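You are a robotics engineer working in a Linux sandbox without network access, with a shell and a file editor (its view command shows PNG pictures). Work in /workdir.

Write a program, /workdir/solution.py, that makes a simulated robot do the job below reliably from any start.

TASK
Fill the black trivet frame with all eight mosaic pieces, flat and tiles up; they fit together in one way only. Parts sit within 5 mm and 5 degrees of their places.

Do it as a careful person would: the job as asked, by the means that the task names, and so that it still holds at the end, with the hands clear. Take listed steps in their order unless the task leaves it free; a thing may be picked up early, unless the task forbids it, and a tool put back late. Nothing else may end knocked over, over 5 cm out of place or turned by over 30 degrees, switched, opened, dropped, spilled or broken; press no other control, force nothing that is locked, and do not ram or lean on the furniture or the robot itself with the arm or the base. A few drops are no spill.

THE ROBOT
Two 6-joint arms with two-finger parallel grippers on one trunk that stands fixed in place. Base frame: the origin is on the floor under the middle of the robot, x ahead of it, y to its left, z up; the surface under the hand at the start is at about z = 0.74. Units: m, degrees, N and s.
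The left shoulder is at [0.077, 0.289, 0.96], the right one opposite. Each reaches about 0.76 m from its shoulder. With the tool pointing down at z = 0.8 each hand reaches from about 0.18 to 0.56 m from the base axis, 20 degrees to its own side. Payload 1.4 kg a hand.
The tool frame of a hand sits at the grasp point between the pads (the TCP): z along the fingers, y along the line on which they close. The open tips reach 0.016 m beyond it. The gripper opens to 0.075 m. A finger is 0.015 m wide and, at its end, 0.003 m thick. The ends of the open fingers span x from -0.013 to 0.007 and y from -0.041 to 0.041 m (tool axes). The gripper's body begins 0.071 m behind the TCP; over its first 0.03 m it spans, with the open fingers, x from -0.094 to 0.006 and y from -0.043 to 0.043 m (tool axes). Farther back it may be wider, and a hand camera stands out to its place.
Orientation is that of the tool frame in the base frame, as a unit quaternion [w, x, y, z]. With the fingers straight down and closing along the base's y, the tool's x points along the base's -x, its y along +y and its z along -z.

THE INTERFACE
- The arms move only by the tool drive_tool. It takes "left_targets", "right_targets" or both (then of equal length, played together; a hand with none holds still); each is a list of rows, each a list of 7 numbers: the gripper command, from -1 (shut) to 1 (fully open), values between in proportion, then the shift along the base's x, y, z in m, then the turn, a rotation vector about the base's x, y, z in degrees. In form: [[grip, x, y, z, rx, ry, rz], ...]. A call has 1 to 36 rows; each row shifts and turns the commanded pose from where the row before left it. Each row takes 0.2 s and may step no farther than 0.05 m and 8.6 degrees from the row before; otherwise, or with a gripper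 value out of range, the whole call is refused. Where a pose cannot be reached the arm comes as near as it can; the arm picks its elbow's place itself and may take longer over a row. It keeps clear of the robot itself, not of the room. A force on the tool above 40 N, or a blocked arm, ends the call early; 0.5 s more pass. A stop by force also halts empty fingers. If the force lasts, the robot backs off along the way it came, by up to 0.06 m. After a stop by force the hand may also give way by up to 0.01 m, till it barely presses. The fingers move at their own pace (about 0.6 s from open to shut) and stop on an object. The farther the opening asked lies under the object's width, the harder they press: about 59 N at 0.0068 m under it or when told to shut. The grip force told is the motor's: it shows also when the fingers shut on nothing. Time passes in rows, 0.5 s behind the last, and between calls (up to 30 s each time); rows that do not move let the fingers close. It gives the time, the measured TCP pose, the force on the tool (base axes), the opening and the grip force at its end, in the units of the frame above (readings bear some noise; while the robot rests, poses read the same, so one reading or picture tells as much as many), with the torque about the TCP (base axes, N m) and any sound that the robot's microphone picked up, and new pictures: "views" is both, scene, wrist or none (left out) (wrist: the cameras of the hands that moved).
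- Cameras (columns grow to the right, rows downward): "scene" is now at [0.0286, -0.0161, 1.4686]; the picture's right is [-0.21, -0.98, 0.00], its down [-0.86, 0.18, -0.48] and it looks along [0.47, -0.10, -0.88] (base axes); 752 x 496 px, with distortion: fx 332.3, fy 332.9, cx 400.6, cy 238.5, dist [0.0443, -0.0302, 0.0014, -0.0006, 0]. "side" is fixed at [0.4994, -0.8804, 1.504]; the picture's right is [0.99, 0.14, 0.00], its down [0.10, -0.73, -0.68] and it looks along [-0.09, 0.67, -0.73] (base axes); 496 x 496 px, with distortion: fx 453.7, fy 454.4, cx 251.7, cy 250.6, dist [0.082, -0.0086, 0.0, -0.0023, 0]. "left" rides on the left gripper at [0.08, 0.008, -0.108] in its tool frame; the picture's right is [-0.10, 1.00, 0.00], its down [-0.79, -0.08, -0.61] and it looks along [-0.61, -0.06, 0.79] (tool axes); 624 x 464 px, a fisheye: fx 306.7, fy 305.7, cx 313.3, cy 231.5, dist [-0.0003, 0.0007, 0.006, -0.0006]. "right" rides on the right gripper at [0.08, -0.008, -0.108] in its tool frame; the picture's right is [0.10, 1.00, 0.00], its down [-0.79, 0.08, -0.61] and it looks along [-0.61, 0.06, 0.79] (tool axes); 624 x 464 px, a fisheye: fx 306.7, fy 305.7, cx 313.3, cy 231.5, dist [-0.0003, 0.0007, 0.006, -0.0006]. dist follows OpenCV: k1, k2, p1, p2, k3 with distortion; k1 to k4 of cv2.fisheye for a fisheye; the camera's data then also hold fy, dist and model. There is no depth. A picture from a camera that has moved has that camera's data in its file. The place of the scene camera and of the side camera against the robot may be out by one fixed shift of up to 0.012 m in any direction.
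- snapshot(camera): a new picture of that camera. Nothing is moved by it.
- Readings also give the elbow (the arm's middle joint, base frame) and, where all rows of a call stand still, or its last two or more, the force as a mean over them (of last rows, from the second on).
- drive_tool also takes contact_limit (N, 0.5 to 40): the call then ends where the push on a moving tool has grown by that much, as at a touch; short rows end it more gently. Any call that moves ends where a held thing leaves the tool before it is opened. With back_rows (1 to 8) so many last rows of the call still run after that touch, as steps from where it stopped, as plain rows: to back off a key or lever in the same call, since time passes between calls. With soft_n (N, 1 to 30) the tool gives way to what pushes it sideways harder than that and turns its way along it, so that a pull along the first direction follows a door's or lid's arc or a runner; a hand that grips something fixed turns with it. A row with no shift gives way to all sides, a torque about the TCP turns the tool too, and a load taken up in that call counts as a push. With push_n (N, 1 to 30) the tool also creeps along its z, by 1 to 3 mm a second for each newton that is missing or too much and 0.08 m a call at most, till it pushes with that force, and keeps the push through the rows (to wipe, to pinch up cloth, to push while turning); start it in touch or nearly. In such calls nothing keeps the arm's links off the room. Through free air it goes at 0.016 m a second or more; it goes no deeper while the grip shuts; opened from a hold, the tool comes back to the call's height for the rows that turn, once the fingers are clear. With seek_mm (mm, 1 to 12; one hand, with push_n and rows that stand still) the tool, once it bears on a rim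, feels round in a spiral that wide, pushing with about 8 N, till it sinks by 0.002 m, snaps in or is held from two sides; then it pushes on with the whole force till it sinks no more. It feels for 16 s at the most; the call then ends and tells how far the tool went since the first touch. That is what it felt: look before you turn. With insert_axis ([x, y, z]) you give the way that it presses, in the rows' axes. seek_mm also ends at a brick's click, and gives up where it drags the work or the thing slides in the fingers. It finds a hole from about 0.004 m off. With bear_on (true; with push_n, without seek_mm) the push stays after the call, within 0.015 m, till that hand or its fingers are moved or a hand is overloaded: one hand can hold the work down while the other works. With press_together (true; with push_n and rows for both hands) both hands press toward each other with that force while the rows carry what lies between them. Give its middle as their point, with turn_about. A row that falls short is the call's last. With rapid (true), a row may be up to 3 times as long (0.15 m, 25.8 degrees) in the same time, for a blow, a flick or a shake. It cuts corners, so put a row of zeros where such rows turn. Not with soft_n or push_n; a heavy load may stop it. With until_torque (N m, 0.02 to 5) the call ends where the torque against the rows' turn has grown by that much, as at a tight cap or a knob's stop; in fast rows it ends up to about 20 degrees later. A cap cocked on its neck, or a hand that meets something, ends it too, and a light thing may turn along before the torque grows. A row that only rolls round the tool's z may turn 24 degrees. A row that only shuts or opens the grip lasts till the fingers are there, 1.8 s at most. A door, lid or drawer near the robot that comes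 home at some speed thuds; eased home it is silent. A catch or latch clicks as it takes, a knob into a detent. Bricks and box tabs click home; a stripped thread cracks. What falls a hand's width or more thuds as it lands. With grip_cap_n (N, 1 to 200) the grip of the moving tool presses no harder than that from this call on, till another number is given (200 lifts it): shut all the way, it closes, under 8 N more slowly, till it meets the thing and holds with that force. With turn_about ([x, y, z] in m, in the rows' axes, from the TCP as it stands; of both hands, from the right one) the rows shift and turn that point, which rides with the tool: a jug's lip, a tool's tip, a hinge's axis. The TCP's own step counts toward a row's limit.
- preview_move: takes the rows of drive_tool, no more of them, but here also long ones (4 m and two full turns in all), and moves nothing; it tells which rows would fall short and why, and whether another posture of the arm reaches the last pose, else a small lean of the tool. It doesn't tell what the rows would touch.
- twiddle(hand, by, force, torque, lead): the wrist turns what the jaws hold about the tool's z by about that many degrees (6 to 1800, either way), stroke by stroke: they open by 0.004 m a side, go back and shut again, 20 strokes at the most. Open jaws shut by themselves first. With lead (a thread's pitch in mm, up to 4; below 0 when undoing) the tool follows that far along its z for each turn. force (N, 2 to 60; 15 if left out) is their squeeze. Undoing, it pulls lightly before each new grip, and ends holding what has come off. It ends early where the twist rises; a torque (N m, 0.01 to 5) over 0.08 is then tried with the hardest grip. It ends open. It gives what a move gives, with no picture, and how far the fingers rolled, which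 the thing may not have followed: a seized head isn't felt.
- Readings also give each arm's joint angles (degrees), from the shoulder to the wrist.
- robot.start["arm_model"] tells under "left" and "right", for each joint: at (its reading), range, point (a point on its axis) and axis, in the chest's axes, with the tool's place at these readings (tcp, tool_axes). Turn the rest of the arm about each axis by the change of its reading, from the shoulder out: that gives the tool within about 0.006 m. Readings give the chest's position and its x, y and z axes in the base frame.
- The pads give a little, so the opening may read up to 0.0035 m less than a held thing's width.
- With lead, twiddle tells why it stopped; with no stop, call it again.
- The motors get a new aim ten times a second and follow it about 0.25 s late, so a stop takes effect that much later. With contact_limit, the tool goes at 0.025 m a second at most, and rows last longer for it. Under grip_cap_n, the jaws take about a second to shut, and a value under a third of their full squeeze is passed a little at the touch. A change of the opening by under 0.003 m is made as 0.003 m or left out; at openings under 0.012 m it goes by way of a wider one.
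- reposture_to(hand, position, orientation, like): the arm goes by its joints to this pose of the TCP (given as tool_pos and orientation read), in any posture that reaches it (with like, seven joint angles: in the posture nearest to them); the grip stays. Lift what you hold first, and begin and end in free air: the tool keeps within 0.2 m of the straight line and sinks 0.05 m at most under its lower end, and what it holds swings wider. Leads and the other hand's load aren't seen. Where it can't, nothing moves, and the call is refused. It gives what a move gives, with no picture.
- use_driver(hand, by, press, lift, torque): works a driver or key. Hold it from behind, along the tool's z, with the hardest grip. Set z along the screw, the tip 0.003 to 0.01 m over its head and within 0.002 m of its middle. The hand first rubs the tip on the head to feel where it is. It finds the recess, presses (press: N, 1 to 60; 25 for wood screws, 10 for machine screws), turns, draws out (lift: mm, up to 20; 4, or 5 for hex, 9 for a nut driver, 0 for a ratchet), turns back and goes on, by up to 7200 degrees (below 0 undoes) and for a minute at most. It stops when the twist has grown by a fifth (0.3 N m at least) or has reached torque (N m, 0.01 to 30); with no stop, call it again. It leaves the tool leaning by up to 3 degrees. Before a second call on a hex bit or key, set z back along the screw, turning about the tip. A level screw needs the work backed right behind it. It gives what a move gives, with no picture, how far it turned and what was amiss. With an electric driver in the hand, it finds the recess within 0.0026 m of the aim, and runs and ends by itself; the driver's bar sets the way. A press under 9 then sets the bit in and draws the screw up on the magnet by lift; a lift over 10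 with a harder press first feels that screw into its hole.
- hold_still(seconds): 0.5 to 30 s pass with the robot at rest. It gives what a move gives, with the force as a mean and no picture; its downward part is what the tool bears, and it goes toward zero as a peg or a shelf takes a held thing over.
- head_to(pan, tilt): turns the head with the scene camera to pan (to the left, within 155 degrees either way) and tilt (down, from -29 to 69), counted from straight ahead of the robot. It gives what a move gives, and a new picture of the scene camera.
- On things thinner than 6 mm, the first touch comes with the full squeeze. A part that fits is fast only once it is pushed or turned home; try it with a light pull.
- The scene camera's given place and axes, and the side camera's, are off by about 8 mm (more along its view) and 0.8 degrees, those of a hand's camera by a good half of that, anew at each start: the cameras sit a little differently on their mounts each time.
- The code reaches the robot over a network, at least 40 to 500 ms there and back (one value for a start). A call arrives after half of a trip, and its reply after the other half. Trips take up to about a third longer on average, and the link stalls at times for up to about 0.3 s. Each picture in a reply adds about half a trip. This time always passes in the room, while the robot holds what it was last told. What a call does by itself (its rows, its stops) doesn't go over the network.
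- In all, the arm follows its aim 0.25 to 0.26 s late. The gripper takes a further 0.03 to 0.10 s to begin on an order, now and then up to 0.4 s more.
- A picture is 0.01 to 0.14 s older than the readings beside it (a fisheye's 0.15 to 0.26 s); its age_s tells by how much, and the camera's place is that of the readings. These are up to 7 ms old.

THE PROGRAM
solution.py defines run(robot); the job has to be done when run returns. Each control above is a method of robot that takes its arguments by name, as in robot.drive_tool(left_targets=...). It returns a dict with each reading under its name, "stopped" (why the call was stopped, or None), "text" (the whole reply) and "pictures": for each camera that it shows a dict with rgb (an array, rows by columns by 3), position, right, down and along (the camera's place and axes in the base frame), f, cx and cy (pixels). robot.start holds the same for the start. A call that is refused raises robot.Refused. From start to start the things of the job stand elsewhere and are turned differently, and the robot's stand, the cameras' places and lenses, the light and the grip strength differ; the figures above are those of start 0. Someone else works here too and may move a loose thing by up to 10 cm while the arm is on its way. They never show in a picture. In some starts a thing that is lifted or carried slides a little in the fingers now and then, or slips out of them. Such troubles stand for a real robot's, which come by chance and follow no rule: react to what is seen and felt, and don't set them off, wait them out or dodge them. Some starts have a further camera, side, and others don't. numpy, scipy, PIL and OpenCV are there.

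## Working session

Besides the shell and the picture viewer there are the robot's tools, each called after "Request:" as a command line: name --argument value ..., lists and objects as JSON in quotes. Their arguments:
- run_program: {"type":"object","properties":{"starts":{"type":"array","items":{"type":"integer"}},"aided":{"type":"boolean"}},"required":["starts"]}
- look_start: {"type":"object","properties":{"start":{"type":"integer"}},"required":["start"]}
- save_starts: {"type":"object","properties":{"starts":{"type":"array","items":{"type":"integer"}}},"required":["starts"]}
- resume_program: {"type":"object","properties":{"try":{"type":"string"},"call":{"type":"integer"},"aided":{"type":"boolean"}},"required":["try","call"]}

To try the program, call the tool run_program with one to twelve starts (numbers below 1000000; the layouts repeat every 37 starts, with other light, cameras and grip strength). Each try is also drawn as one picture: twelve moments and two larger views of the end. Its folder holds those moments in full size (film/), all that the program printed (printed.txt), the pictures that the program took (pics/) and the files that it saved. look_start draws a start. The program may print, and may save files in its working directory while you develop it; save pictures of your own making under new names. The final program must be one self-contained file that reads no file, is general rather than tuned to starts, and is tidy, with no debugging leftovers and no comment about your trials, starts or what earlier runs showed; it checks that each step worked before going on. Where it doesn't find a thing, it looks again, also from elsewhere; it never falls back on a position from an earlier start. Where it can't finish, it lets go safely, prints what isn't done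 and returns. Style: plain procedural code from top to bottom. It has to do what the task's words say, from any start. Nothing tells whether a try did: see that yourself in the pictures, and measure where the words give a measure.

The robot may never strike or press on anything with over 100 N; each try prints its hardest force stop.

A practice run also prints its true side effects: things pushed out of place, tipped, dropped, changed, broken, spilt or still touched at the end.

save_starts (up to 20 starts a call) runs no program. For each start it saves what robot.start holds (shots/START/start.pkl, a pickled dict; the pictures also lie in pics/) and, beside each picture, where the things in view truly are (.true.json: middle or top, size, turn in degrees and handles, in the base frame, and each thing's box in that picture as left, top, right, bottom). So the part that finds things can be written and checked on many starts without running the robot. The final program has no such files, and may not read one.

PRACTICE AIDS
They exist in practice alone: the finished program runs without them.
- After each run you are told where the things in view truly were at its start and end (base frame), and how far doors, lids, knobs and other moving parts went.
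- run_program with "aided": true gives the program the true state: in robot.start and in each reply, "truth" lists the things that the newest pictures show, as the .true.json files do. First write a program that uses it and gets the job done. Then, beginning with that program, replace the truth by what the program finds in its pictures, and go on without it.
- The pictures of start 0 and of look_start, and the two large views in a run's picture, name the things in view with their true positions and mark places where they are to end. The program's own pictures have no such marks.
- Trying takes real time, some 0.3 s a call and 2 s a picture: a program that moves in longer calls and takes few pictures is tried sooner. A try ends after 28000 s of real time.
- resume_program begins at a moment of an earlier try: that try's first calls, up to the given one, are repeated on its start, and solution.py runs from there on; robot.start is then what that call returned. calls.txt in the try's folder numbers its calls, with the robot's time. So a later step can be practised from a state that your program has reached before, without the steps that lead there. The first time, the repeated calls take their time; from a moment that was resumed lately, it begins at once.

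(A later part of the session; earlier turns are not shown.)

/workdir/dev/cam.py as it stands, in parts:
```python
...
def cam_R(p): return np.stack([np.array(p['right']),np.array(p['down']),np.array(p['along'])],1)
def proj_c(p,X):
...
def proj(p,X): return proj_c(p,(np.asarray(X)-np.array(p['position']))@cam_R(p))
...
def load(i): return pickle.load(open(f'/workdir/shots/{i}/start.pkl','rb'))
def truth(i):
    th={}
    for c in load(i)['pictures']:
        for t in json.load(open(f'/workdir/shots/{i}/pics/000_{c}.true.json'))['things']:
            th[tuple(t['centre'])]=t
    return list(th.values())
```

View /workdir/dev/z.png

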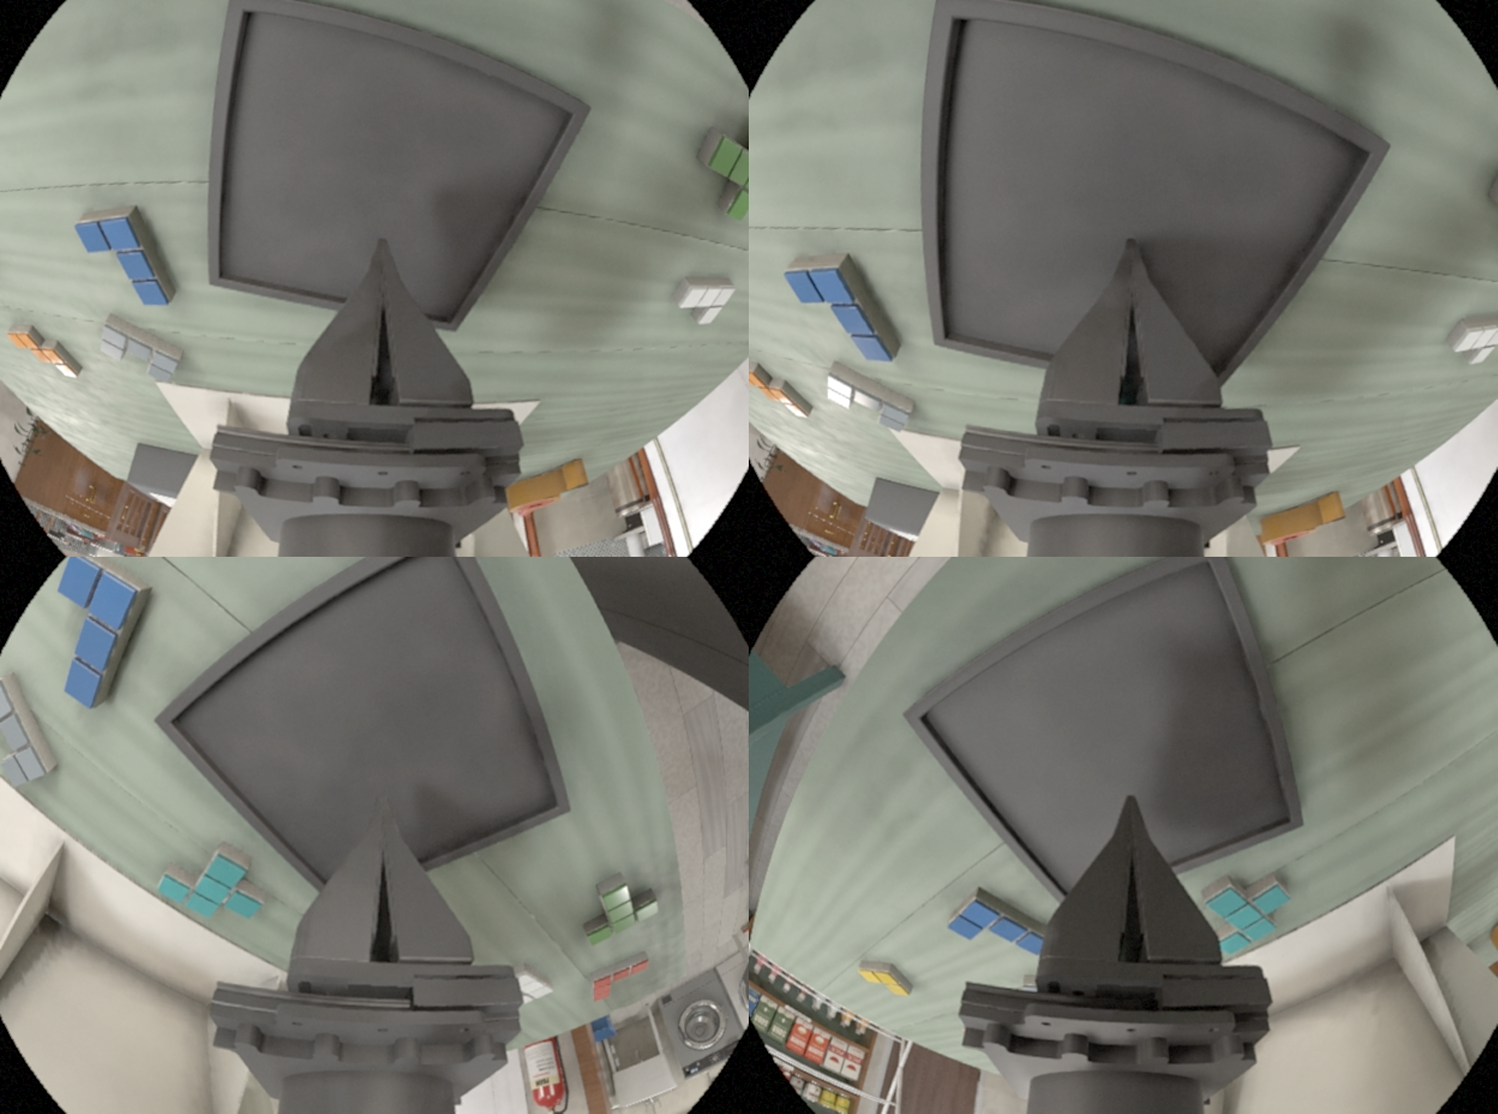

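```bash
cd /workdir; cat > dev/ex.py <<'E'
import numpy as np, pickle
from scipy.spatial.transform import Rotation as Rot
D=Rot.from_quat([0,1,0,0])
def ori(yaw=0,tilt=0): return Rot.from_euler('z',yaw,degrees=True)*Rot.from_euler('y',-tilt,degrees=True)*D
class X:
    def __init__(s,robot):
        s.robot=robot; s.r=robot.start; s.LOG=[('start',robot.start)]
        s.cmd={h:list(s.pose(h)) for h in('left','right')}; s.grip={'left':1,'right':1}
    def pose(s,h):
        q=s.r[h+'_orientation']; return np.array(s.r[h+'_tool_pos']),Rot.from_quat([q[1],q[2],q[3],q[0]])
    def rec(s,tag,r,h):
        s.LOG.append((tag,r))
        if 'clock' in r:
            s.r=r
            print(len(s.LOG)-1,tag,r['clock'],r[h+'_tool_pos'],np.round((s.pose(h)[1]*s.cmd[h][1].inv()).as_rotvec(degrees=True),1),r[h+'_ft_force'],r[h+'_width'],r[h+'_finger_force'],r['stopped'] and r['stopped'][:90])
        return r
    def go(s,tag,p=None,R=None,grip=None,views='wrist',n=None,h='right',**k):
        c=s.cmd[h]; p=c[0] if p is None else np.array(p,float); R=c[1] if R is None else R
        if grip is not None: s.grip[h]=grip
        dp=p-c[0]; dr=(R*c[1].inv()).as_rotvec(degrees=True)
        n=n or int(max(np.linalg.norm(dp)/0.03,np.linalg.norm(dr)/7))+1
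        kw={'views':views} if views else {}
        kw[h+'_targets']=[[s.grip[h],*(dp/n),*(dr/n)]]*n
        r=s.robot.drive_tool(**kw,**k)
        s.cmd[h]=[p,R]; s.rec(tag,r,h)
        if r['stopped']: s.cmd[h]=list(s.pose(h))
        return r
    def snap(s,tag,c): 
        r=s.robot.snapshot(camera=c); s.LOG.append((tag,r)); return r
    def save(s): pickle.dump(s.LOG,open('log.pkl','wb'))
E
cat > solution.py <<'E'
import sys; sys.path.insert(0,'/workdir/dev')
from ex import *
def run(robot):
    x=X(robot)
    x.go('r',[0.36,-0.10,0.83],ori(0),grip=-0.3)
    x.go('l',[0.36,0.02,0.90],ori(-90,45),h='left',views='both')
    x.go('r',[0.36,-0.10,0.83],ori(-20),grip=1); x.snap('l','left')
    x.go('r',[0.36,-0.10,0.83],ori(80),grip=-0.3); x.snap('l','left'); x.snap('s','side')
    x.go('r',[0.36,-0.12,0.83],ori(0),grip=-0.3,views='both')
    x.go('l',[0.3,0.25,0.95],ori(0),h='left',views=None)
    # blue piece
    x.go('b',[0.449,-0.356,0.87],ori(7),grip=1)
    x.go('b',[0.449,-0.356,0.82],ori(7),grip=1)
    x.go('b',[0.449,-0.356,0.79],ori(7),grip=1)
    x.go('b',[0.449,-0.356,0.79],ori(60),grip=1)
    x.go('b',[0.449,-0.356,0.79],ori(-60),grip=1)
    x.go('b',[0.449,-0.356,0.80],ori(7,25),grip=1)
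    x.go('b',[0.448,-0.343,0.80],ori(7),grip=0.4)
    r=x.go('b',[0.448,-0.343,0.75],ori(7),n=10,contact_limit=5)
    p=x.pose('right')[0]
    x.go('b',p+[0,0,0.003],ori(7))
    x.go('shut',grip=-1)
    x.go('lift',p+[0,0,0.05]); print(x.r['truth'])
    x.go('over',[0.391,-0.188,p[2]+0.05]); print(x.r['truth'])
    x.go('down',[0.391,-0.188,p[2]],n=10,contact_limit=5); print(x.r['truth'])
    x.go('open',grip=0.2)
    x.go('up',[0.391,-0.188,0.81]); print(x.r['truth'])
    x.save()
E
```

```text
(no output)
```

Request:
run_program --starts '[0]' --aided true

```text
start 0: the program ran to its end; ended at 50 s after 24 calls; force stops 0; side effects: none; picture: runs/005_start0/film.png
truly, at the start (base frame, m): trivet frame middle [0.391, -0.188, 0.747], turned 169.0 degrees; mosaic piece middle [0.431, -0.568, 0.748], turned 58.0 degrees; mosaic piece middle [0.456, 0.129, 0.748], turned 4.0 degrees; mosaic piece middle [0.449, -0.356, 0.748], turned 7.0 degrees; mosaic piece middle [0.551, -0.19, 0.748], turned -172.0 degrees; mosaic piece middle [0.56, -0.389, 0.748], turned 147.0 degrees; mosaic piece middle [0.321, 0.059, 0.748], turned 177.0 degrees; mosaic piece middle [0.599, -0.555, 0.748], turned 101.0 degrees; mosaic piece middle [0.355, 0.244, 0.748], turned -103.0 degrees
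truly, at the end (base frame, m): trivet frame middle [0.391, -0.188, 0.747], turned 169.0 degrees; mosaic piece middle [0.431, -0.568, 0.748], turned 58.0 degrees; mosaic piece middle [0.456, 0.129, 0.748], turned 4.0 degrees; mosaic piece middle [0.449, -0.356, 0.748], turned 7.0 degrees; mosaic piece middle [0.551, -0.19, 0.748], turned -172.0 degrees; mosaic piece middle [0.56, -0.389, 0.748], turned 147.0 degrees; mosaic piece middle [0.321, 0.059, 0.748], turned 177.0 degrees; mosaic piece middle [0.599, -0.555, 0.748], turned 101.0 degrees; mosaic piece middle [0.355, 0.244, 0.748], turned -103.0 degrees; leaflet middle [0.721, -0.19, 0.873], turned 90.0 degrees
, 'foot_top_z': [0.74, 0.756]}, {'name': 'mosaic piece', 'centre': [0.551, -0.19, 0.748], 'size': [0.077, 0.077, 0.016], 'yaw': -172.0, 'tilt': 0, 'foot_top_z': [0.74, 0.756]}, {'name': 'mosaic piece', 'centre': [0.56, -0.389, 0.748], 'size': [0.051, 0.077, 0.016], 'yaw': 147.0, 'tilt': 0, 'foot_top_z': [0.74, 0.756]}, {'name': 'mosaic piece', 'centre': [0.321, 0.059, 0.748], 'size': [0.077, 0.077, 0.016], 'yaw': 177.0, 'tilt': 0, 'foot_top_z': [0.74, 0.756]}, {'name': 'mosaic piece', 'centre': [0.599, -0.555, 0.748], 'size': [0.077, 0.077, 0.016], 'yaw': 101.0, 'tilt': 0, 'foot_top_z': [0.74, 0.756]}, {'name': 'mosaic piece', 'centre': [0.355, 0.244, 0.748], 'size': [0.077, 0.077, 0.016], 'yaw': -103.0, 'tilt': 0, 'foot_top_z': [0.74, 0.756]}, {'name': 'leaflet', 'centre': [0.721, -0.19, 0.873], 'size': [0.42, 0.193, 0.265], 'yaw': 90.0, 'tilt': 0, 'foot_top_z': [0.74, 1.005]}]
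23 open 48.7 [0.3913, -0.1878, 0.7731] [-0.2 -0.  -0.2] [0.1, 0.3, 0.9] 0.0456 0.2 None
24 up 49.8 [0.391, -0.1881, 0.808] [-0.2  0.1 -0.2] [0.0, 0.1, -3.3] 0.0456 0.0 None
[{'name': 'trivet frame', 'centre': [0.391, -0.188, 0.747], 'size': [0.173, 0.173, 0.015], 'yaw': 169.0, 'tilt': 0, 'foot_top_z': [0.74, 0.755]}, {'name': 'mosaic piece', 'centre': [0.431, -0.568, 0.748], 'size': [0.051, 0.051, 0.016], 'yaw': 58.0, 'tilt': 0, 'foot_top_z': [0.74, 0.756]}, {'name': 'mosaic piece', 'centre': [0.456, 0.129, 0.748], 'size': [0.051, 0.077, 0.016], 'yaw': 4.0, 'tilt': 0, 'foot_top_z': [0.74, 0.756]}, {'name': 'mosaic piece', 'centre': [0.449, -0.356, 0.748], 'size': [0.077, 0.051, 0.016], 'yaw': 7.0, 'tilt': 0, 'foot_top_z': [0.74, 0.756]}, {'name': 'mosaic piece', 'centre': [0.551, -0.19, 0.748], 'size': [0.077, 0.077, 0.016], 'yaw': -172.0, 'tilt': 0, 'foot_top_z': [0.74, 0.756]}, {'name': 'mosaic piece', 'centre': [0.56, -0.389, 0.748], 'size': [0.051, 0.077, 0.016], 'yaw': 147.0, 'tilt': 0, 'foot_top_z': [0.74, 0.756]}, {'name': 'mosaic piece', 'centre': [0.321, 0.059, 0.748], 'size': [0.077, 0.077, 0.016], 'yaw': 177.0, 'tilt': 0, 'foot_top_z': [0.74, 0.756]}, {'name': 'mosaic piece', 'centre': [0.599, -0.555, 0.748], 'size': [0.077, 0.077, 0.016], 'yaw': 101.0, 'tilt': 0, 'foot_top_z': [0.74, 0.756]}, {'name': 'mosaic piece', 'centre': [0.355, 0.244, 0.748], 'size': [0.077, 0.077, 0.016], 'yaw': -103.0, 'tilt': 0, 'foot_top_z': [0.74, 0.756]}, {'name': 'leaflet', 'centre': [0.721, -0.19, 0.873], 'size': [0.42, 0.193, 0.265], 'yaw': 90.0, 'tilt': 0, 'foot_top_z': [0.74, 1.005]}]
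```

```bash
cd /workdir/runs/005_start0; grep -v "^\[" printed.txt; ls pics | grep png | tr '\n' ' '; python3 - <<'E'
import pickle,cv2,numpy as np
L=pickle.load(open('log.pkl','rb'))
g=lambda x:(255*(x/255.)**0.7).astype(np.uint8)[...,::-1]
P=lambda i,c:g(L[i][1]['pictures'][c]['rgb'])
cv2.imwrite('../../dev/z.png',cv2.resize(np.vstack([np.hstack([P(2,'left'),P(6,'left')]),np.hstack([P(12,'right'),P(17,'right')])]),None,fx=1.2,fy=1.2,interpolation=cv2.INTER_CUBIC))
E
```

```text
1 r 3.7 [0.3585, -0.0989, 0.8316] [0.  0.3 0.3] [-5.1, -3.4, -0.1] 0.0265 0.0 None
2 l 7.4 [0.3598, 0.0206, 0.8999] [0.4 0.2 0.2] [-1.7, 0.0, 0.6] 0.0751 0.1 None
3 r 9.3 [0.3587, -0.0993, 0.829] [-0.1  0.2  0.3] [4.0, 1.9, -0.6] 0.0751 0.0 None
5 r 12.5 [0.3601, -0.0999, 0.8309] [  0.1  -0.1 -35.7] [0.2, 0.2, -0.5] 0.0262 0.0 None
8 r 16.2 [0.3592, -0.1198, 0.8295] [ -0.3   0.3 -35. ] [3.8, 2.8, -0.9] 0.0262 0.1 None
9 l 20.0 [0.2995, 0.248, 0.9488] [-0.5 -0.1 -0.2] [-4.1, 1.0, -2.0] 0.0751 0.0 None
10 b 22.4 [0.4494, -0.3556, 0.8714] [ -0.1  -0.1 -36. ] [-7.0, 2.0, -0.9] 0.0751 0.0 None
11 b 23.6 [0.4496, -0.3549, 0.8214] [ -0.1  -0.1 -35.8] [-0.3, 0.4, 1.2] 0.0751 0.0 None
12 b 24.6 [0.4493, -0.3554, 0.7909] [ -0.1  -0.  -35.9] [-1.2, 0.3, 2.4] 0.0751 0.0 None
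13 b 26.9 [0.4484, -0.3554, 0.7889] [ -0.1   0.4 -35.9] [5.3, -0.5, -0.3] 0.0751 0.0 None
14 b 31.3 [0.4477, -0.3553, 0.7892] [ -0.    0.2 -35.3] [4.9, -1.0, -1.7] 0.0751 0.1 None
15 b 34.3 [0.4481, -0.3563, 0.799] [ 14.8   2.1 -32.6] [4.4, -1.2, -1.7] 0.0751 0.0 None
16 b 36.0 [0.448, -0.3429, 0.801] [  0.4  -0.1 -35.2] [-6.6, 0.6, -0.2] 0.0529 0.1 None
17 b 38.4 [0.4478, -0.3425, 0.7719] [  0.3   0.1 -35.4] [-1.0, 0.0, 1.9] 0.0529 0.1 stopped in row 8 (right hand): the force on the tool changed by as much as was asked; the 
18 b 40.3 [0.4472, -0.3424, 0.7735] [-0.4  0.1 -0.5] [4.6, -1.0, -1.2] 0.0529 0.1 None
19 shut 41.5 [0.4476, -0.3431, 0.7739] [-0.2 -0.  -0.3] [-3.9, -0.6, 0.3] 0.0 45.2 None
20 lift 42.6 [0.4488, -0.3433, 0.8197] [-0.2  0.1 -0.3] [-0.5, -0.3, -2.2] 0.0 45.2 None
21 over 44.6 [0.3905, -0.1889, 0.8208] [-0.   0.3 -0. ] [0.0, 0.0, -1.1] 0.0 44.9 None
22 down 47.3 [0.391, -0.1876, 0.7732] [ 0.1  0.1 -0.1] [0.0, -0.5, 0.6] 0.0 45.5 None
23 open 48.7 [0.3913, -0.1878, 0.7731] [-0.2 -0.  -0.2] [0.1, 0.3, 0.9] 0.0456 0.2 None
24 up 49.8 [0.391, -0.1881, 0.808] [-0.2  0.1 -0.2] [0.0, 0.1, -3.3] 0.0456 0.0 None
000_left.png 000_right.png 000_scene.png 000_side.png 001_right.png 002_left.png 002_scene.png 003_right.png 004_left.png 005_right.png 007_left.png 008_side.png 009_right.png 009_scene.png 011_right.png 013_right.png 014_right.png 015_right.png 016_right.png 018_right.png 019_right.png 020_right.png 022_right.png 023_right.png 024_right.png 025_right.png 027_right.png 028_right.png 029_right.png 
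```

View /workdir/dev/z.png

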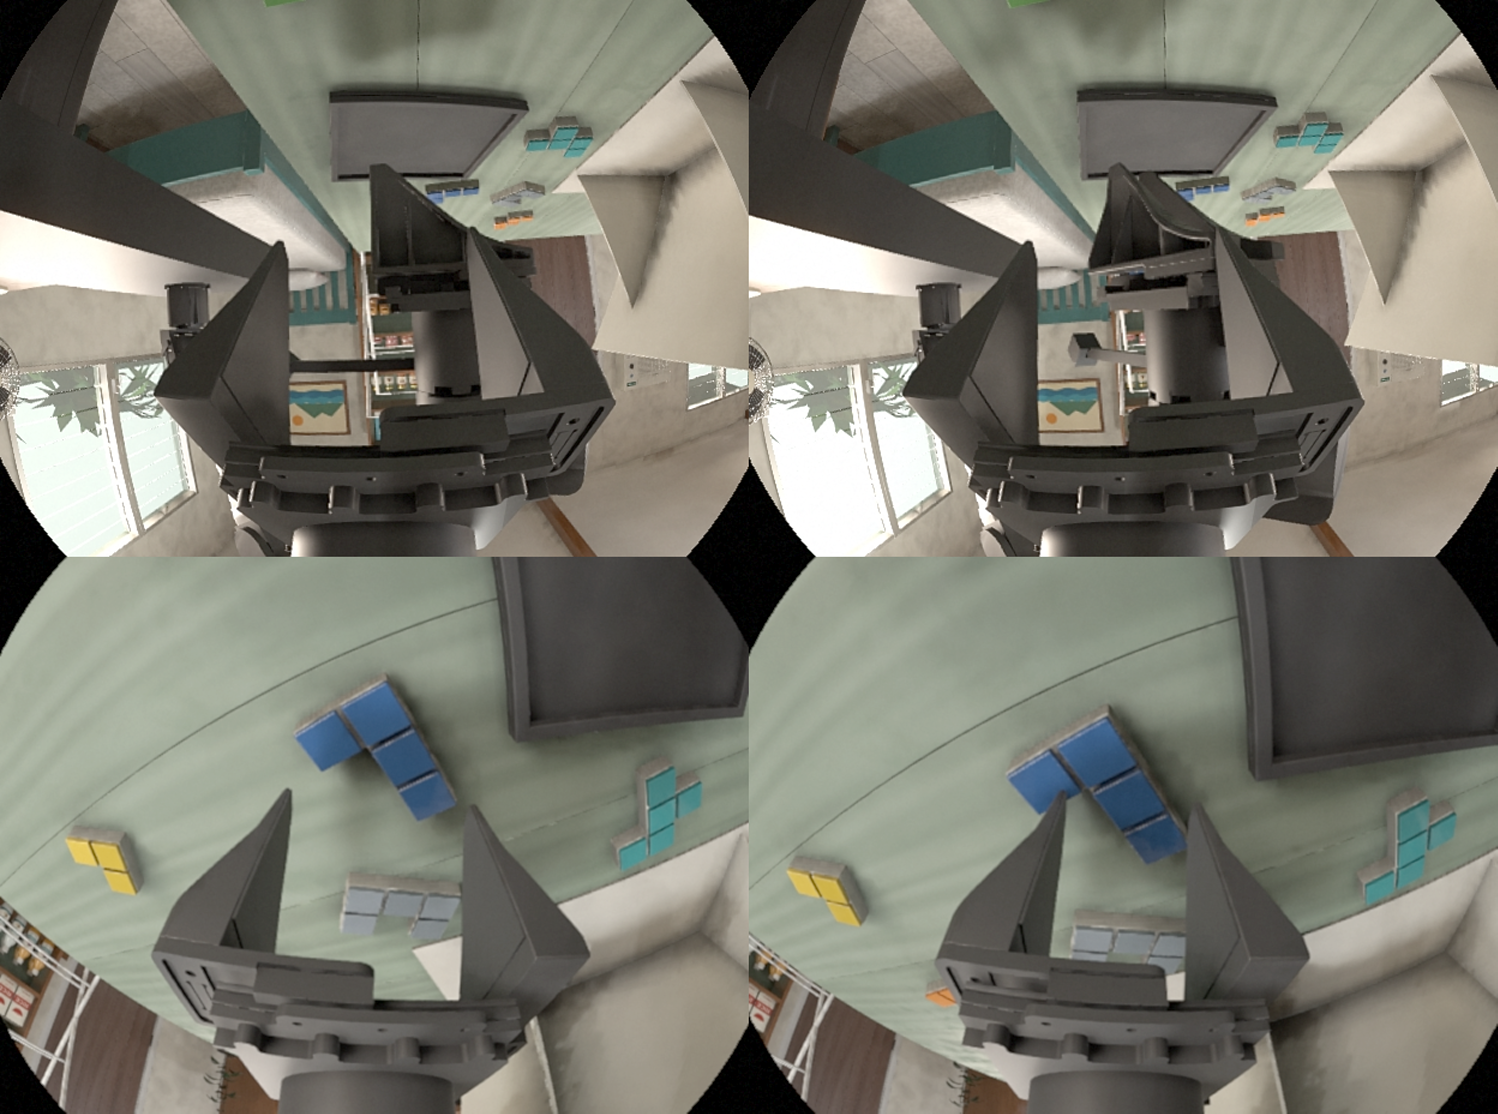

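```bash
cd /workdir/runs/005_start0; python3 - <<'E'
import pickle,cv2,numpy as np
L=pickle.load(open('log.pkl','rb'))
print(L[5][1]['text'][-600:]); print(L[5][1].keys())
g=lambda x:(255*(x/255.)**0.7).astype(np.uint8)[...,::-1]
P=lambda i,c:g(L[i][1]['pictures'][c]['rgb'])
z=lambda im,x,y,w,h,s:cv2.resize(im[y:y+h,x:x+w],None,fx=s,fy=s,interpolation=cv2.INTER_CUBIC)
cv2.imwrite('../../dev/z.png',np.vstack([np.hstack([z(P(2,'left'),280,120,150,130,5),z(P(12,'right'),235,95,150,130,5)]),np.hstack([z(P(15,'right'),235,115,150,130,5),z(P(17,'right'),205,120,150,130,5)])]))
E
```

```text
.8309]
right_orientation: [0.001, -0.377, 0.926, 0.0]
right_ft_force: [0.2, 0.2, -0.5]
right_torque: [0.04, -0.03, -0.05]
right_width: 0.0262
right_finger_force: 0.0
right_joint angles: [34.8, 35.6, 0.0, 92.3, 52.0, 89.9, -9.5]
right_elbow: [0.203, -0.201, 1.175]
right hand out of reach, approached as far as the arm can: row 11 (row 11: the arm would meet the other arm; short by 0.0 m and 7.0 degrees)
right joints allow a turn about the tool's z of: [130.0, 0.0]
chest position: [-0.0001, 0.0001, 0.96]
chest axes: [[1.0, 0.0, 0.0], [0.0, 1.0, 0.0], [0.0, 0.0, 1.0]]
head pan, tilt: [-12.2, 61.1]
dict_keys(['stopped', 'text', 'clock', 'left_tool_pos', 'left_orientation', 'left_ft_force', 'left_torque', 'left_width', 'left_finger_force', 'left_joint angles', 'left_elbow', 'right_tool_pos', 'right_orientation', 'right_ft_force', 'right_torque', 'right_width', 'right_finger_force', 'right_joint angles', 'right_elbow', 'right hand out of reach, approached as far as the arm can', "right joints allow a turn about the tool's z of", 'chest position', 'chest axes', 'head pan, tilt', 'truth', 'pictures'])
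```

View /workdir/dev/z.png

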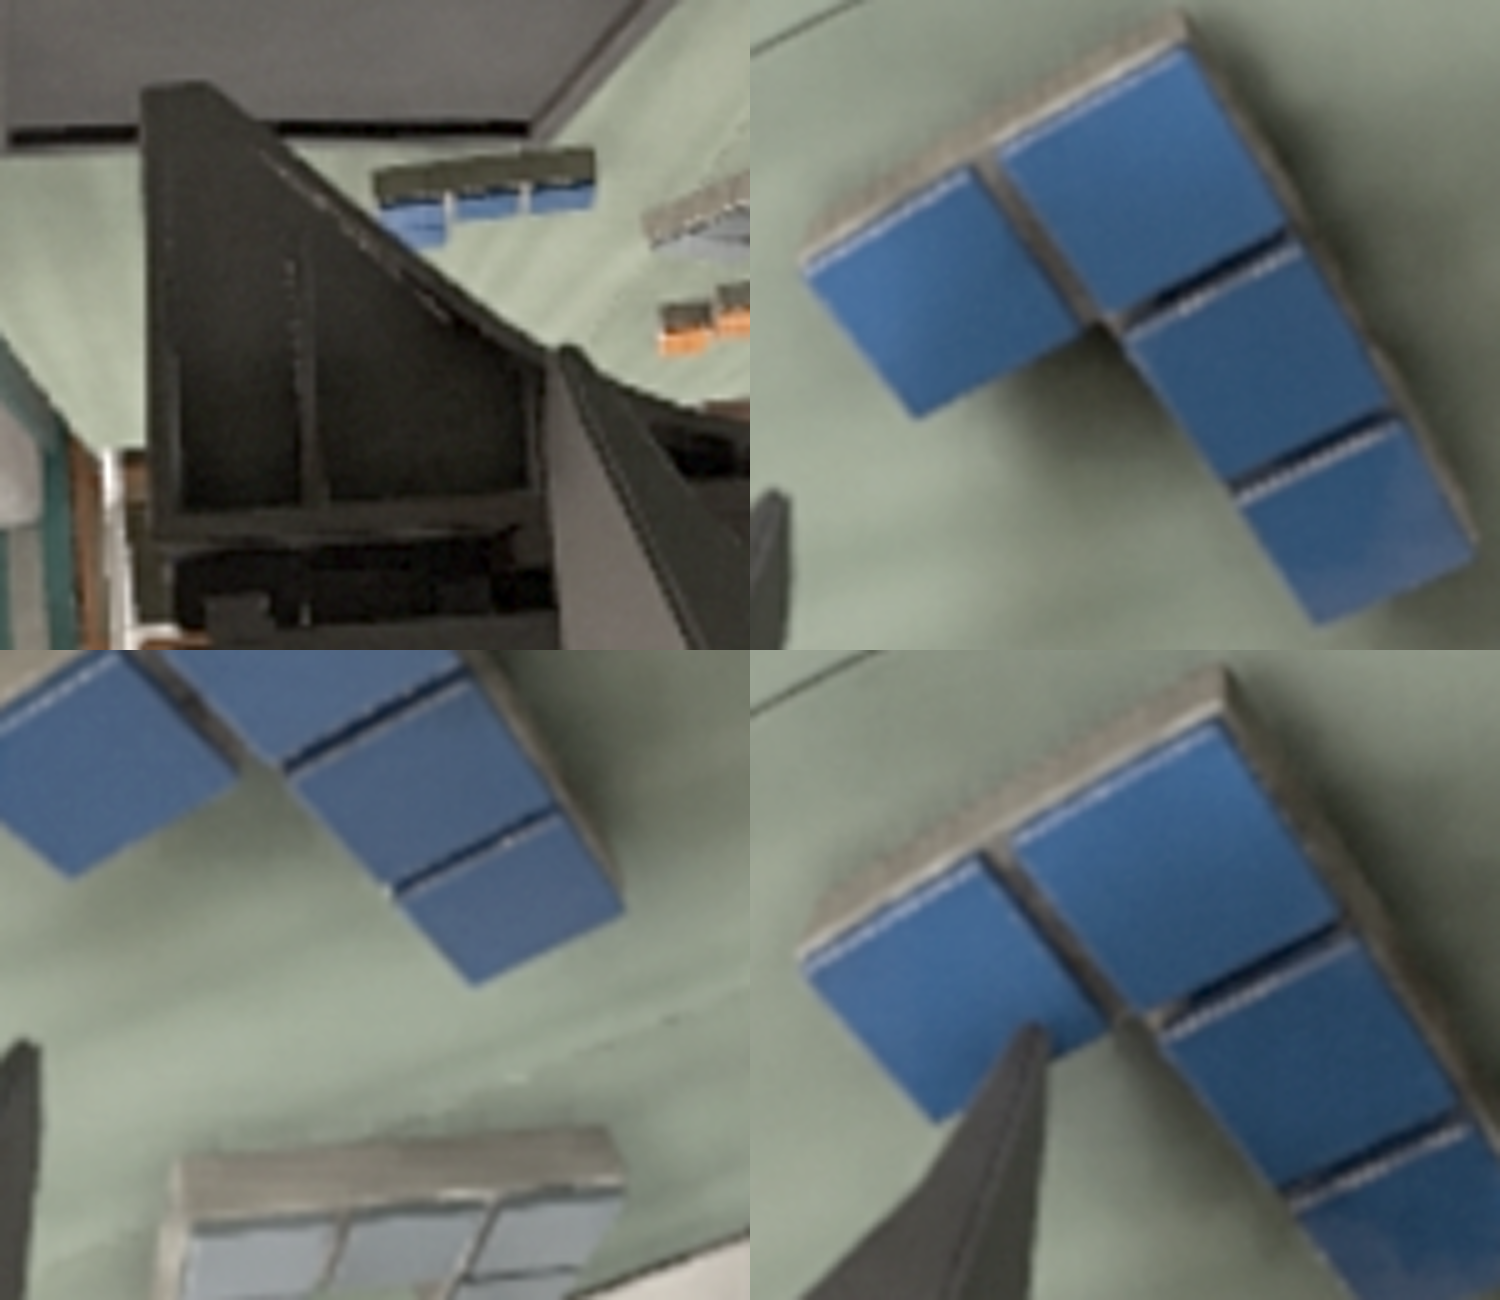

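```bash
cd /workdir
cd dev; cat > col.py <<'E'
from cam import *
from scipy.optimize import minimize
L=["bbbrrr","booyyr","wwooyr","wgtouu","wgtttu","gggtuu"]
names='ywbtugor'
def cells(n): 
    c=np.array([((2.5-r)*.026,(2.5-k)*.026) for r in range(6) for k in range(6) if L[r][k]==n]); return c-(c.max(0)+c.min(0))/2
def R2(a): return np.array([[np.cos(a),-np.sin(a)],[np.sin(a),np.cos(a)]])
out=[]
for i in (0,1,2,3,4):
    s=load(i);T=truth(i)
    T=json.load(open(f'/workdir/shots/{i}/pics/000_side.true.json'))['things']
    T=[t for t in T if 'piece' in t['name']]
    if len(T)<8: continue
    row=[]
    for n,t in zip(names,T):
        p=s['pictures']['side']
        g=np.mgrid[.07:-.07:-.001,.07:-.07:-.001].transpose(1,2,0)
        X=g@R2(np.radians(t['yaw'])).T+t['centre'][:2]
        uv=proj(p,np.concatenate([X,np.full(X.shape[:2]+(1,),.756)],-1)).astype(np.float32)
        im=cv2.remap(p['rgb'],uv[...,0],uv[...,1],cv2.INTER_CUBIC)
        for c in cells(n): cv2.circle(im,(int(70-c[1]*1000),int(70-c[0]*1000)),2,(255,0,255),-1)
        row.append(im)
    out.append(np.hstack(row))
cv2.imwrite('z.png',np.vstack(out)[...,::-1])
E
python3 col.py
```

```text
(no output)
```

View /workdir/dev/z.png

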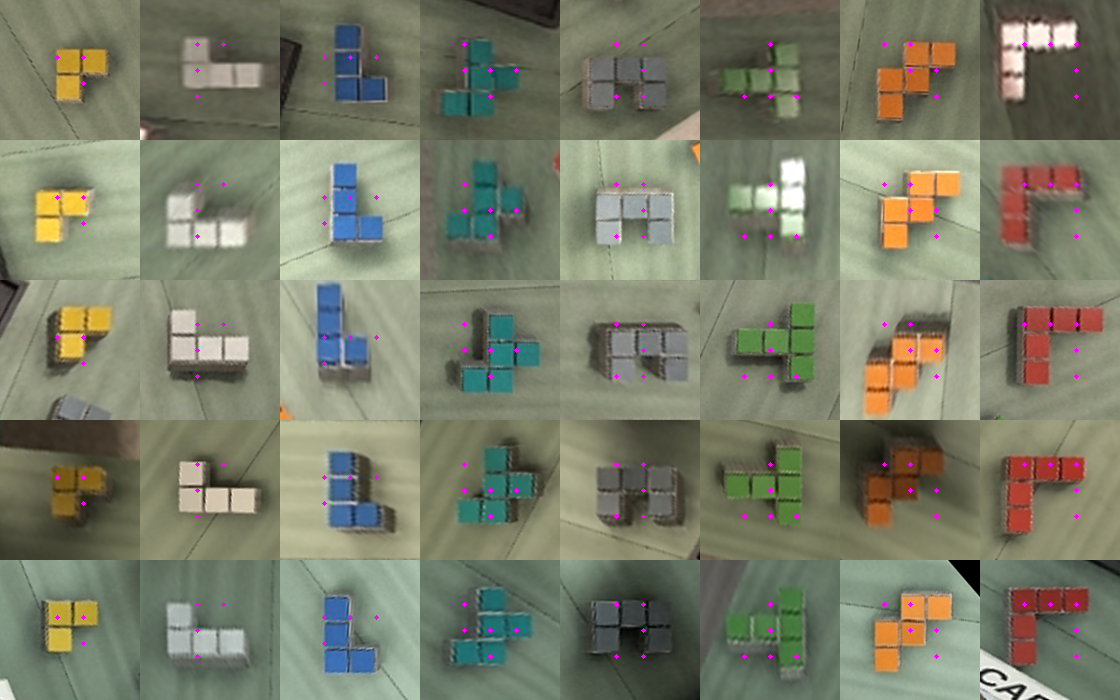

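```bash
cd /workdir/dev; cat > grip.py <<'E'
from cam import *
from scipy.spatial.transform import Rotation as Rot
def toolcam(s,h):
    q=s[h+'_orientation'];R=Rot.from_quat([q[1],q[2],q[3],q[0]]).as_matrix();p=s['pictures'][h]
    return R.T@(p['position']-s[h+'_tool_pos']),R.T@cam_R(p)
out=[]
for h in('left','right'):
    A=[];K=[]
    for i in range(40):
        s=load(i);p=s['pictures'][h];t,R=toolcam(s,h)
        K.append([p['f'],p['fy'],p['cx'],p['cy'],*p['dist'],*t,*R[:,2],*R[:,0],*p['rgb'].shape])
        # view on the plane x=0.006 of the tool
        Y,Z=np.meshgrid(np.arange(-.09,.09,.00025),np.arange(.04,-.10,-.00025))
        uv=proj_c(p,(np.stack([np.full_like(Y,.006),Y,Z],-1)-t)@R).astype(np.float32)
        A.append(cv2.remap(p['rgb'],uv[...,0],uv[...,1],cv2.INTER_CUBIC))
    K=np.array(K);np.set_printoptions(precision=4,suppress=True,linewidth=200);print(K.mean(0));print(K.std(0))
    m=np.median(A,0).astype(np.uint8); m2=A[3].copy()
    for im in (m,m2):
        for y in(-.0375,.0375): cv2.circle(im,(int((y+.09)/.00025),int((.04-.016)/.00025)),3,(255,0,0),1)
    out.append(np.vstack([m,m2]))
cv2.imwrite('z.png',(255*(np.hstack(out)/255)**.7).astype(np.uint8)[...,::-1])
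E
python3 grip.py
```

```text
[306.7    305.7    313.3    231.5     -0.0003   0.0007   0.006   -0.0006   0.0799   0.008   -0.1084  -0.6091  -0.0596   0.7909  -0.0972   0.9953   0.0001 464.     624.       3.    ]
[0.     0.     0.     0.     0.     0.     0.     0.     0.0009 0.0008 0.0002 0.0009 0.001  0.0007 0.001  0.0001 0.0011 0.     0.     0.    ]
[306.7    305.7    313.3    231.5     -0.0003   0.0007   0.006   -0.0006   0.0798  -0.0077  -0.1082  -0.6093   0.0598   0.7907   0.0977   0.9952   0.     464.     624.       3.    ]
[0.     0.     0.     0.     0.     0.     0.     0.     0.0006 0.0005 0.0002 0.0008 0.0012 0.0006 0.0013 0.0001 0.0013 0.     0.     0.    ]
```

View /workdir/dev/z.png

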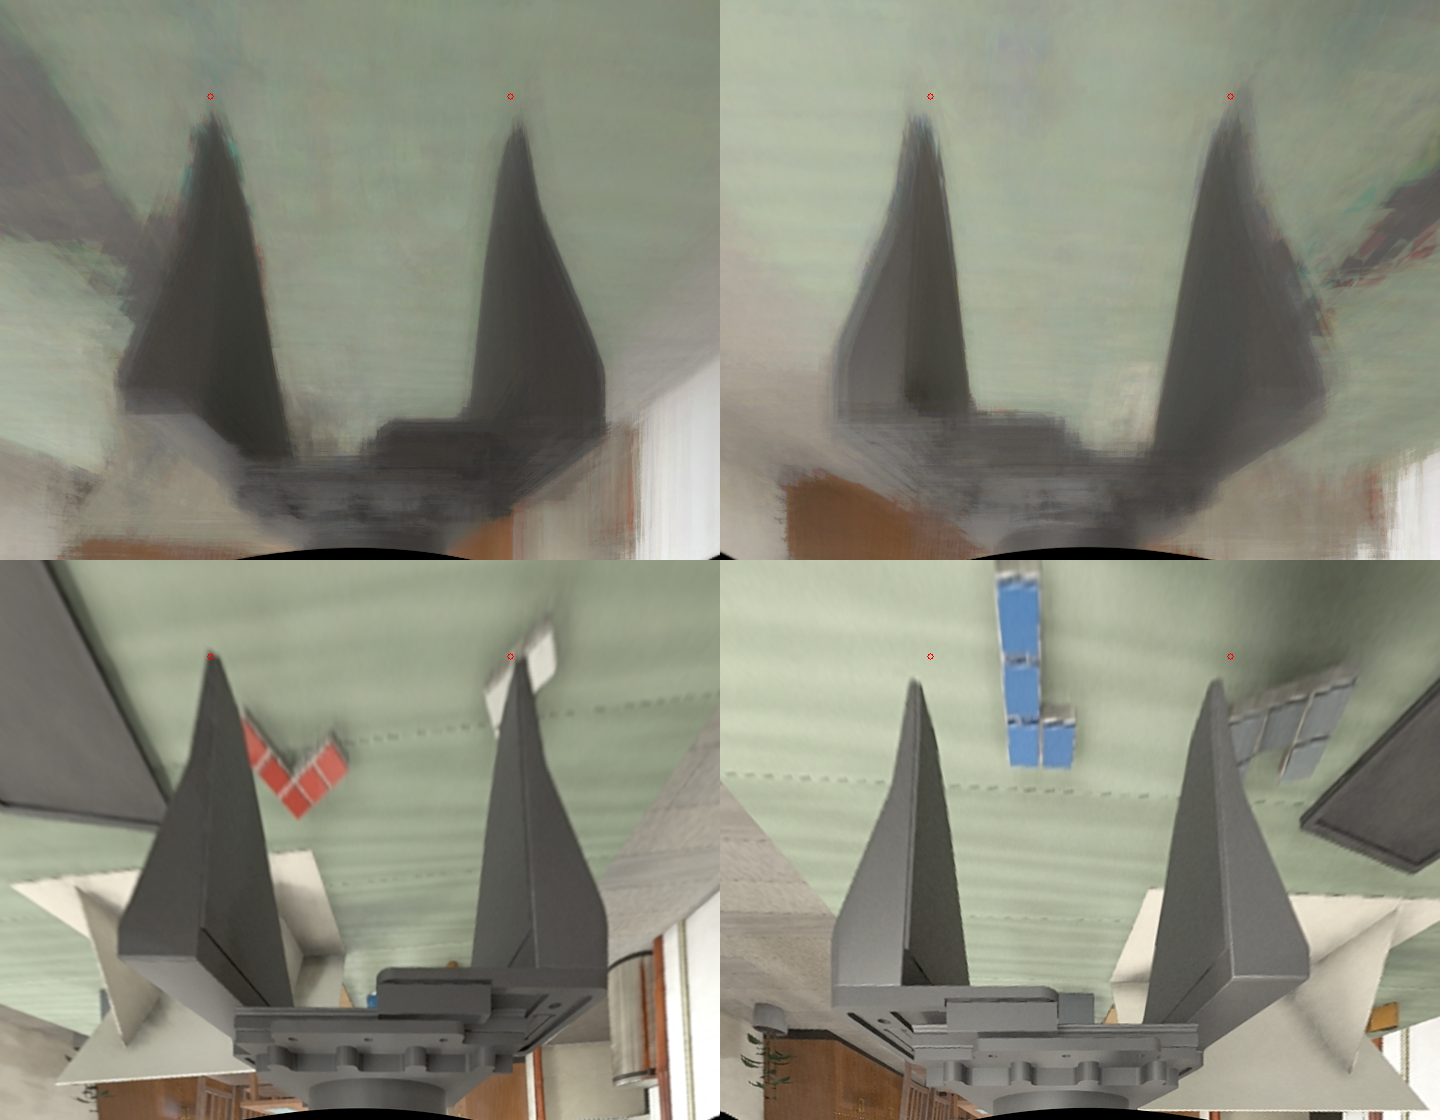

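```bash
cd /workdir/dev; cat > col.py <<'E'
from cam import *
L=["rrruuu","ryyutu","ryoott","boottg","bowggg","bbwwwg"]
names='ywbtugor'
def cells(n): 
    c=np.array([((2.5-r)*.026,(2.5-k)*.026) for r in range(6) for k in range(6) if L[r][k]==n]); return c-(c.max(0)+c.min(0))/2
def R2(a): return np.array([[np.cos(a),-np.sin(a)],[np.sin(a),np.cos(a)]])
def feat(rgb):
    l=np.log(rgb.astype(np.float32)+8)
    return np.stack([l[...,0]-l[...,1],l[...,2]-l[...,1],l.mean(-1)],-1)
S={n:[] for n in names};TB=[]
for i in range(40):
    s=load(i);T=json.load(open(f'/workdir/shots/{i}/pics/000_side.true.json'))['things']
    T=[t for t in T if 'piece' in t['name']]
    if len(T)<8: continue
    for cam in('side','scene'):
      vis=[t['centre'] for t in json.load(open(f'/workdir/shots/{i}/pics/000_{cam}.true.json'))['things']]
      for n,t in zip(names,T):
        if t['centre'] not in vis: continue
        p=s['pictures'][cam]
        g=np.mgrid[.08:-.08:-.001,.08:-.08:-.001].transpose(1,2,0)
        X=g@R2(np.radians(t['yaw'])).T+t['centre'][:2]
        uv=proj(p,np.concatenate([X,np.full(X.shape[:2]+(1,),.756)],-1)).astype(np.float32)
        f=feat(cv2.remap(p['rgb'],uv[...,0],uv[...,1],cv2.INTER_LINEAR))
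        tb=np.median(f.reshape(-1,3),0); f=f-tb
        if tb[0]+tb[1]>-.1: continue
        d=cv2.blur(np.minimum(np.hypot(f[...,0],f[...,1]),.6),(20,20)); fb=cv2.blur(f,(11,11))
        ij=np.round(80-cells(n)*1000).astype(int)
        sc=sum(d[a-28:a+28,b-28:b+28] for a,b in ij)
        u,v=np.unravel_index(sc.argmax(),sc.shape)
        for a,b in ij: S[n].append(fb[a-28+u,b-28+v])
        TB.append(tb)
np.set_printoptions(precision=2,suppress=True,linewidth=200)
for n in names: print(n,len(S[n]),*np.percentile(S[n],[5,25,50,75,95],axis=0))
print('table',*np.percentile(TB,[0,5,50,95,100],axis=0))
im=np.full((800,1600,3),255,np.uint8)
C=dict(y=(0,200,220),w=(200,100,200),b=(255,0,0),t=(160,160,0),u=(90,90,90),g=(0,180,0),o=(0,120,255),r=(0,0,255))
for n in names:
    for f in S[n]:
        cv2.circle(im,(int(400+f[0]*260),int(400-f[1]*260)),2,C[n],-1)
        cv2.circle(im,(int(1200+f[1]*260),int(400-f[2]*260)),2,C[n],-1)
for x in(400,1200): cv2.drawMarker(im,(x,400),(0,0,0))
cv2.imwrite('z.png',im)
E
python3 col.py
```

```text
y 240 [ 0.18 -1.   -0.14] [ 0.24 -0.92 -0.08] [ 0.25 -0.85 -0.02] [ 0.26 -0.79  0.04] [ 0.27 -0.69  0.13]
w 296 [ 0.06  0.08 -0.67] [0.07 0.1  0.4 ] [0.08 0.11 0.46] [0.08 0.12 0.51] [0.1  0.13 0.57]
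b 316 [-0.48  0.52 -0.48] [-0.44  0.55 -0.41] [-0.41  0.56 -0.38] [-0.38  0.58 -0.33] [-0.27  0.6  -0.23]
t 400 [-0.99  0.13 -0.36] [-0.92  0.14 -0.3 ] [-0.86  0.14 -0.25] [-0.77  0.15 -0.19] [-0.67  0.16 -0.1 ]
u 375 [-0.01  0.13 -0.18] [ 0.    0.15 -0.09] [ 0.01  0.16 -0.03] [0.02 0.17 0.02] [0.03 0.19 0.09]
g 380 [-0.38 -0.51 -0.3 ] [-0.36 -0.48 -0.23] [-0.34 -0.44 -0.18] [-0.3  -0.38 -0.11] [0.05 0.09 0.29]
o 395 [ 0.46 -0.77 -0.29] [ 0.53 -0.68 -0.21] [ 0.57 -0.62 -0.15] [ 0.59 -0.56 -0.09] [ 0.62 -0.45 -0.03]
r 400 [ 0.13 -0.06 -0.57] [ 0.86 -0.03 -0.45] [ 0.97 -0.   -0.36] [ 1.04  0.03 -0.27] [1.13 0.12 0.51]
table [-0.23 -0.28  3.92] [-0.13 -0.23  4.47] [-0.06 -0.17  4.79] [ 0.   -0.1   5.11] [ 0.06 -0.05  5.31]
```

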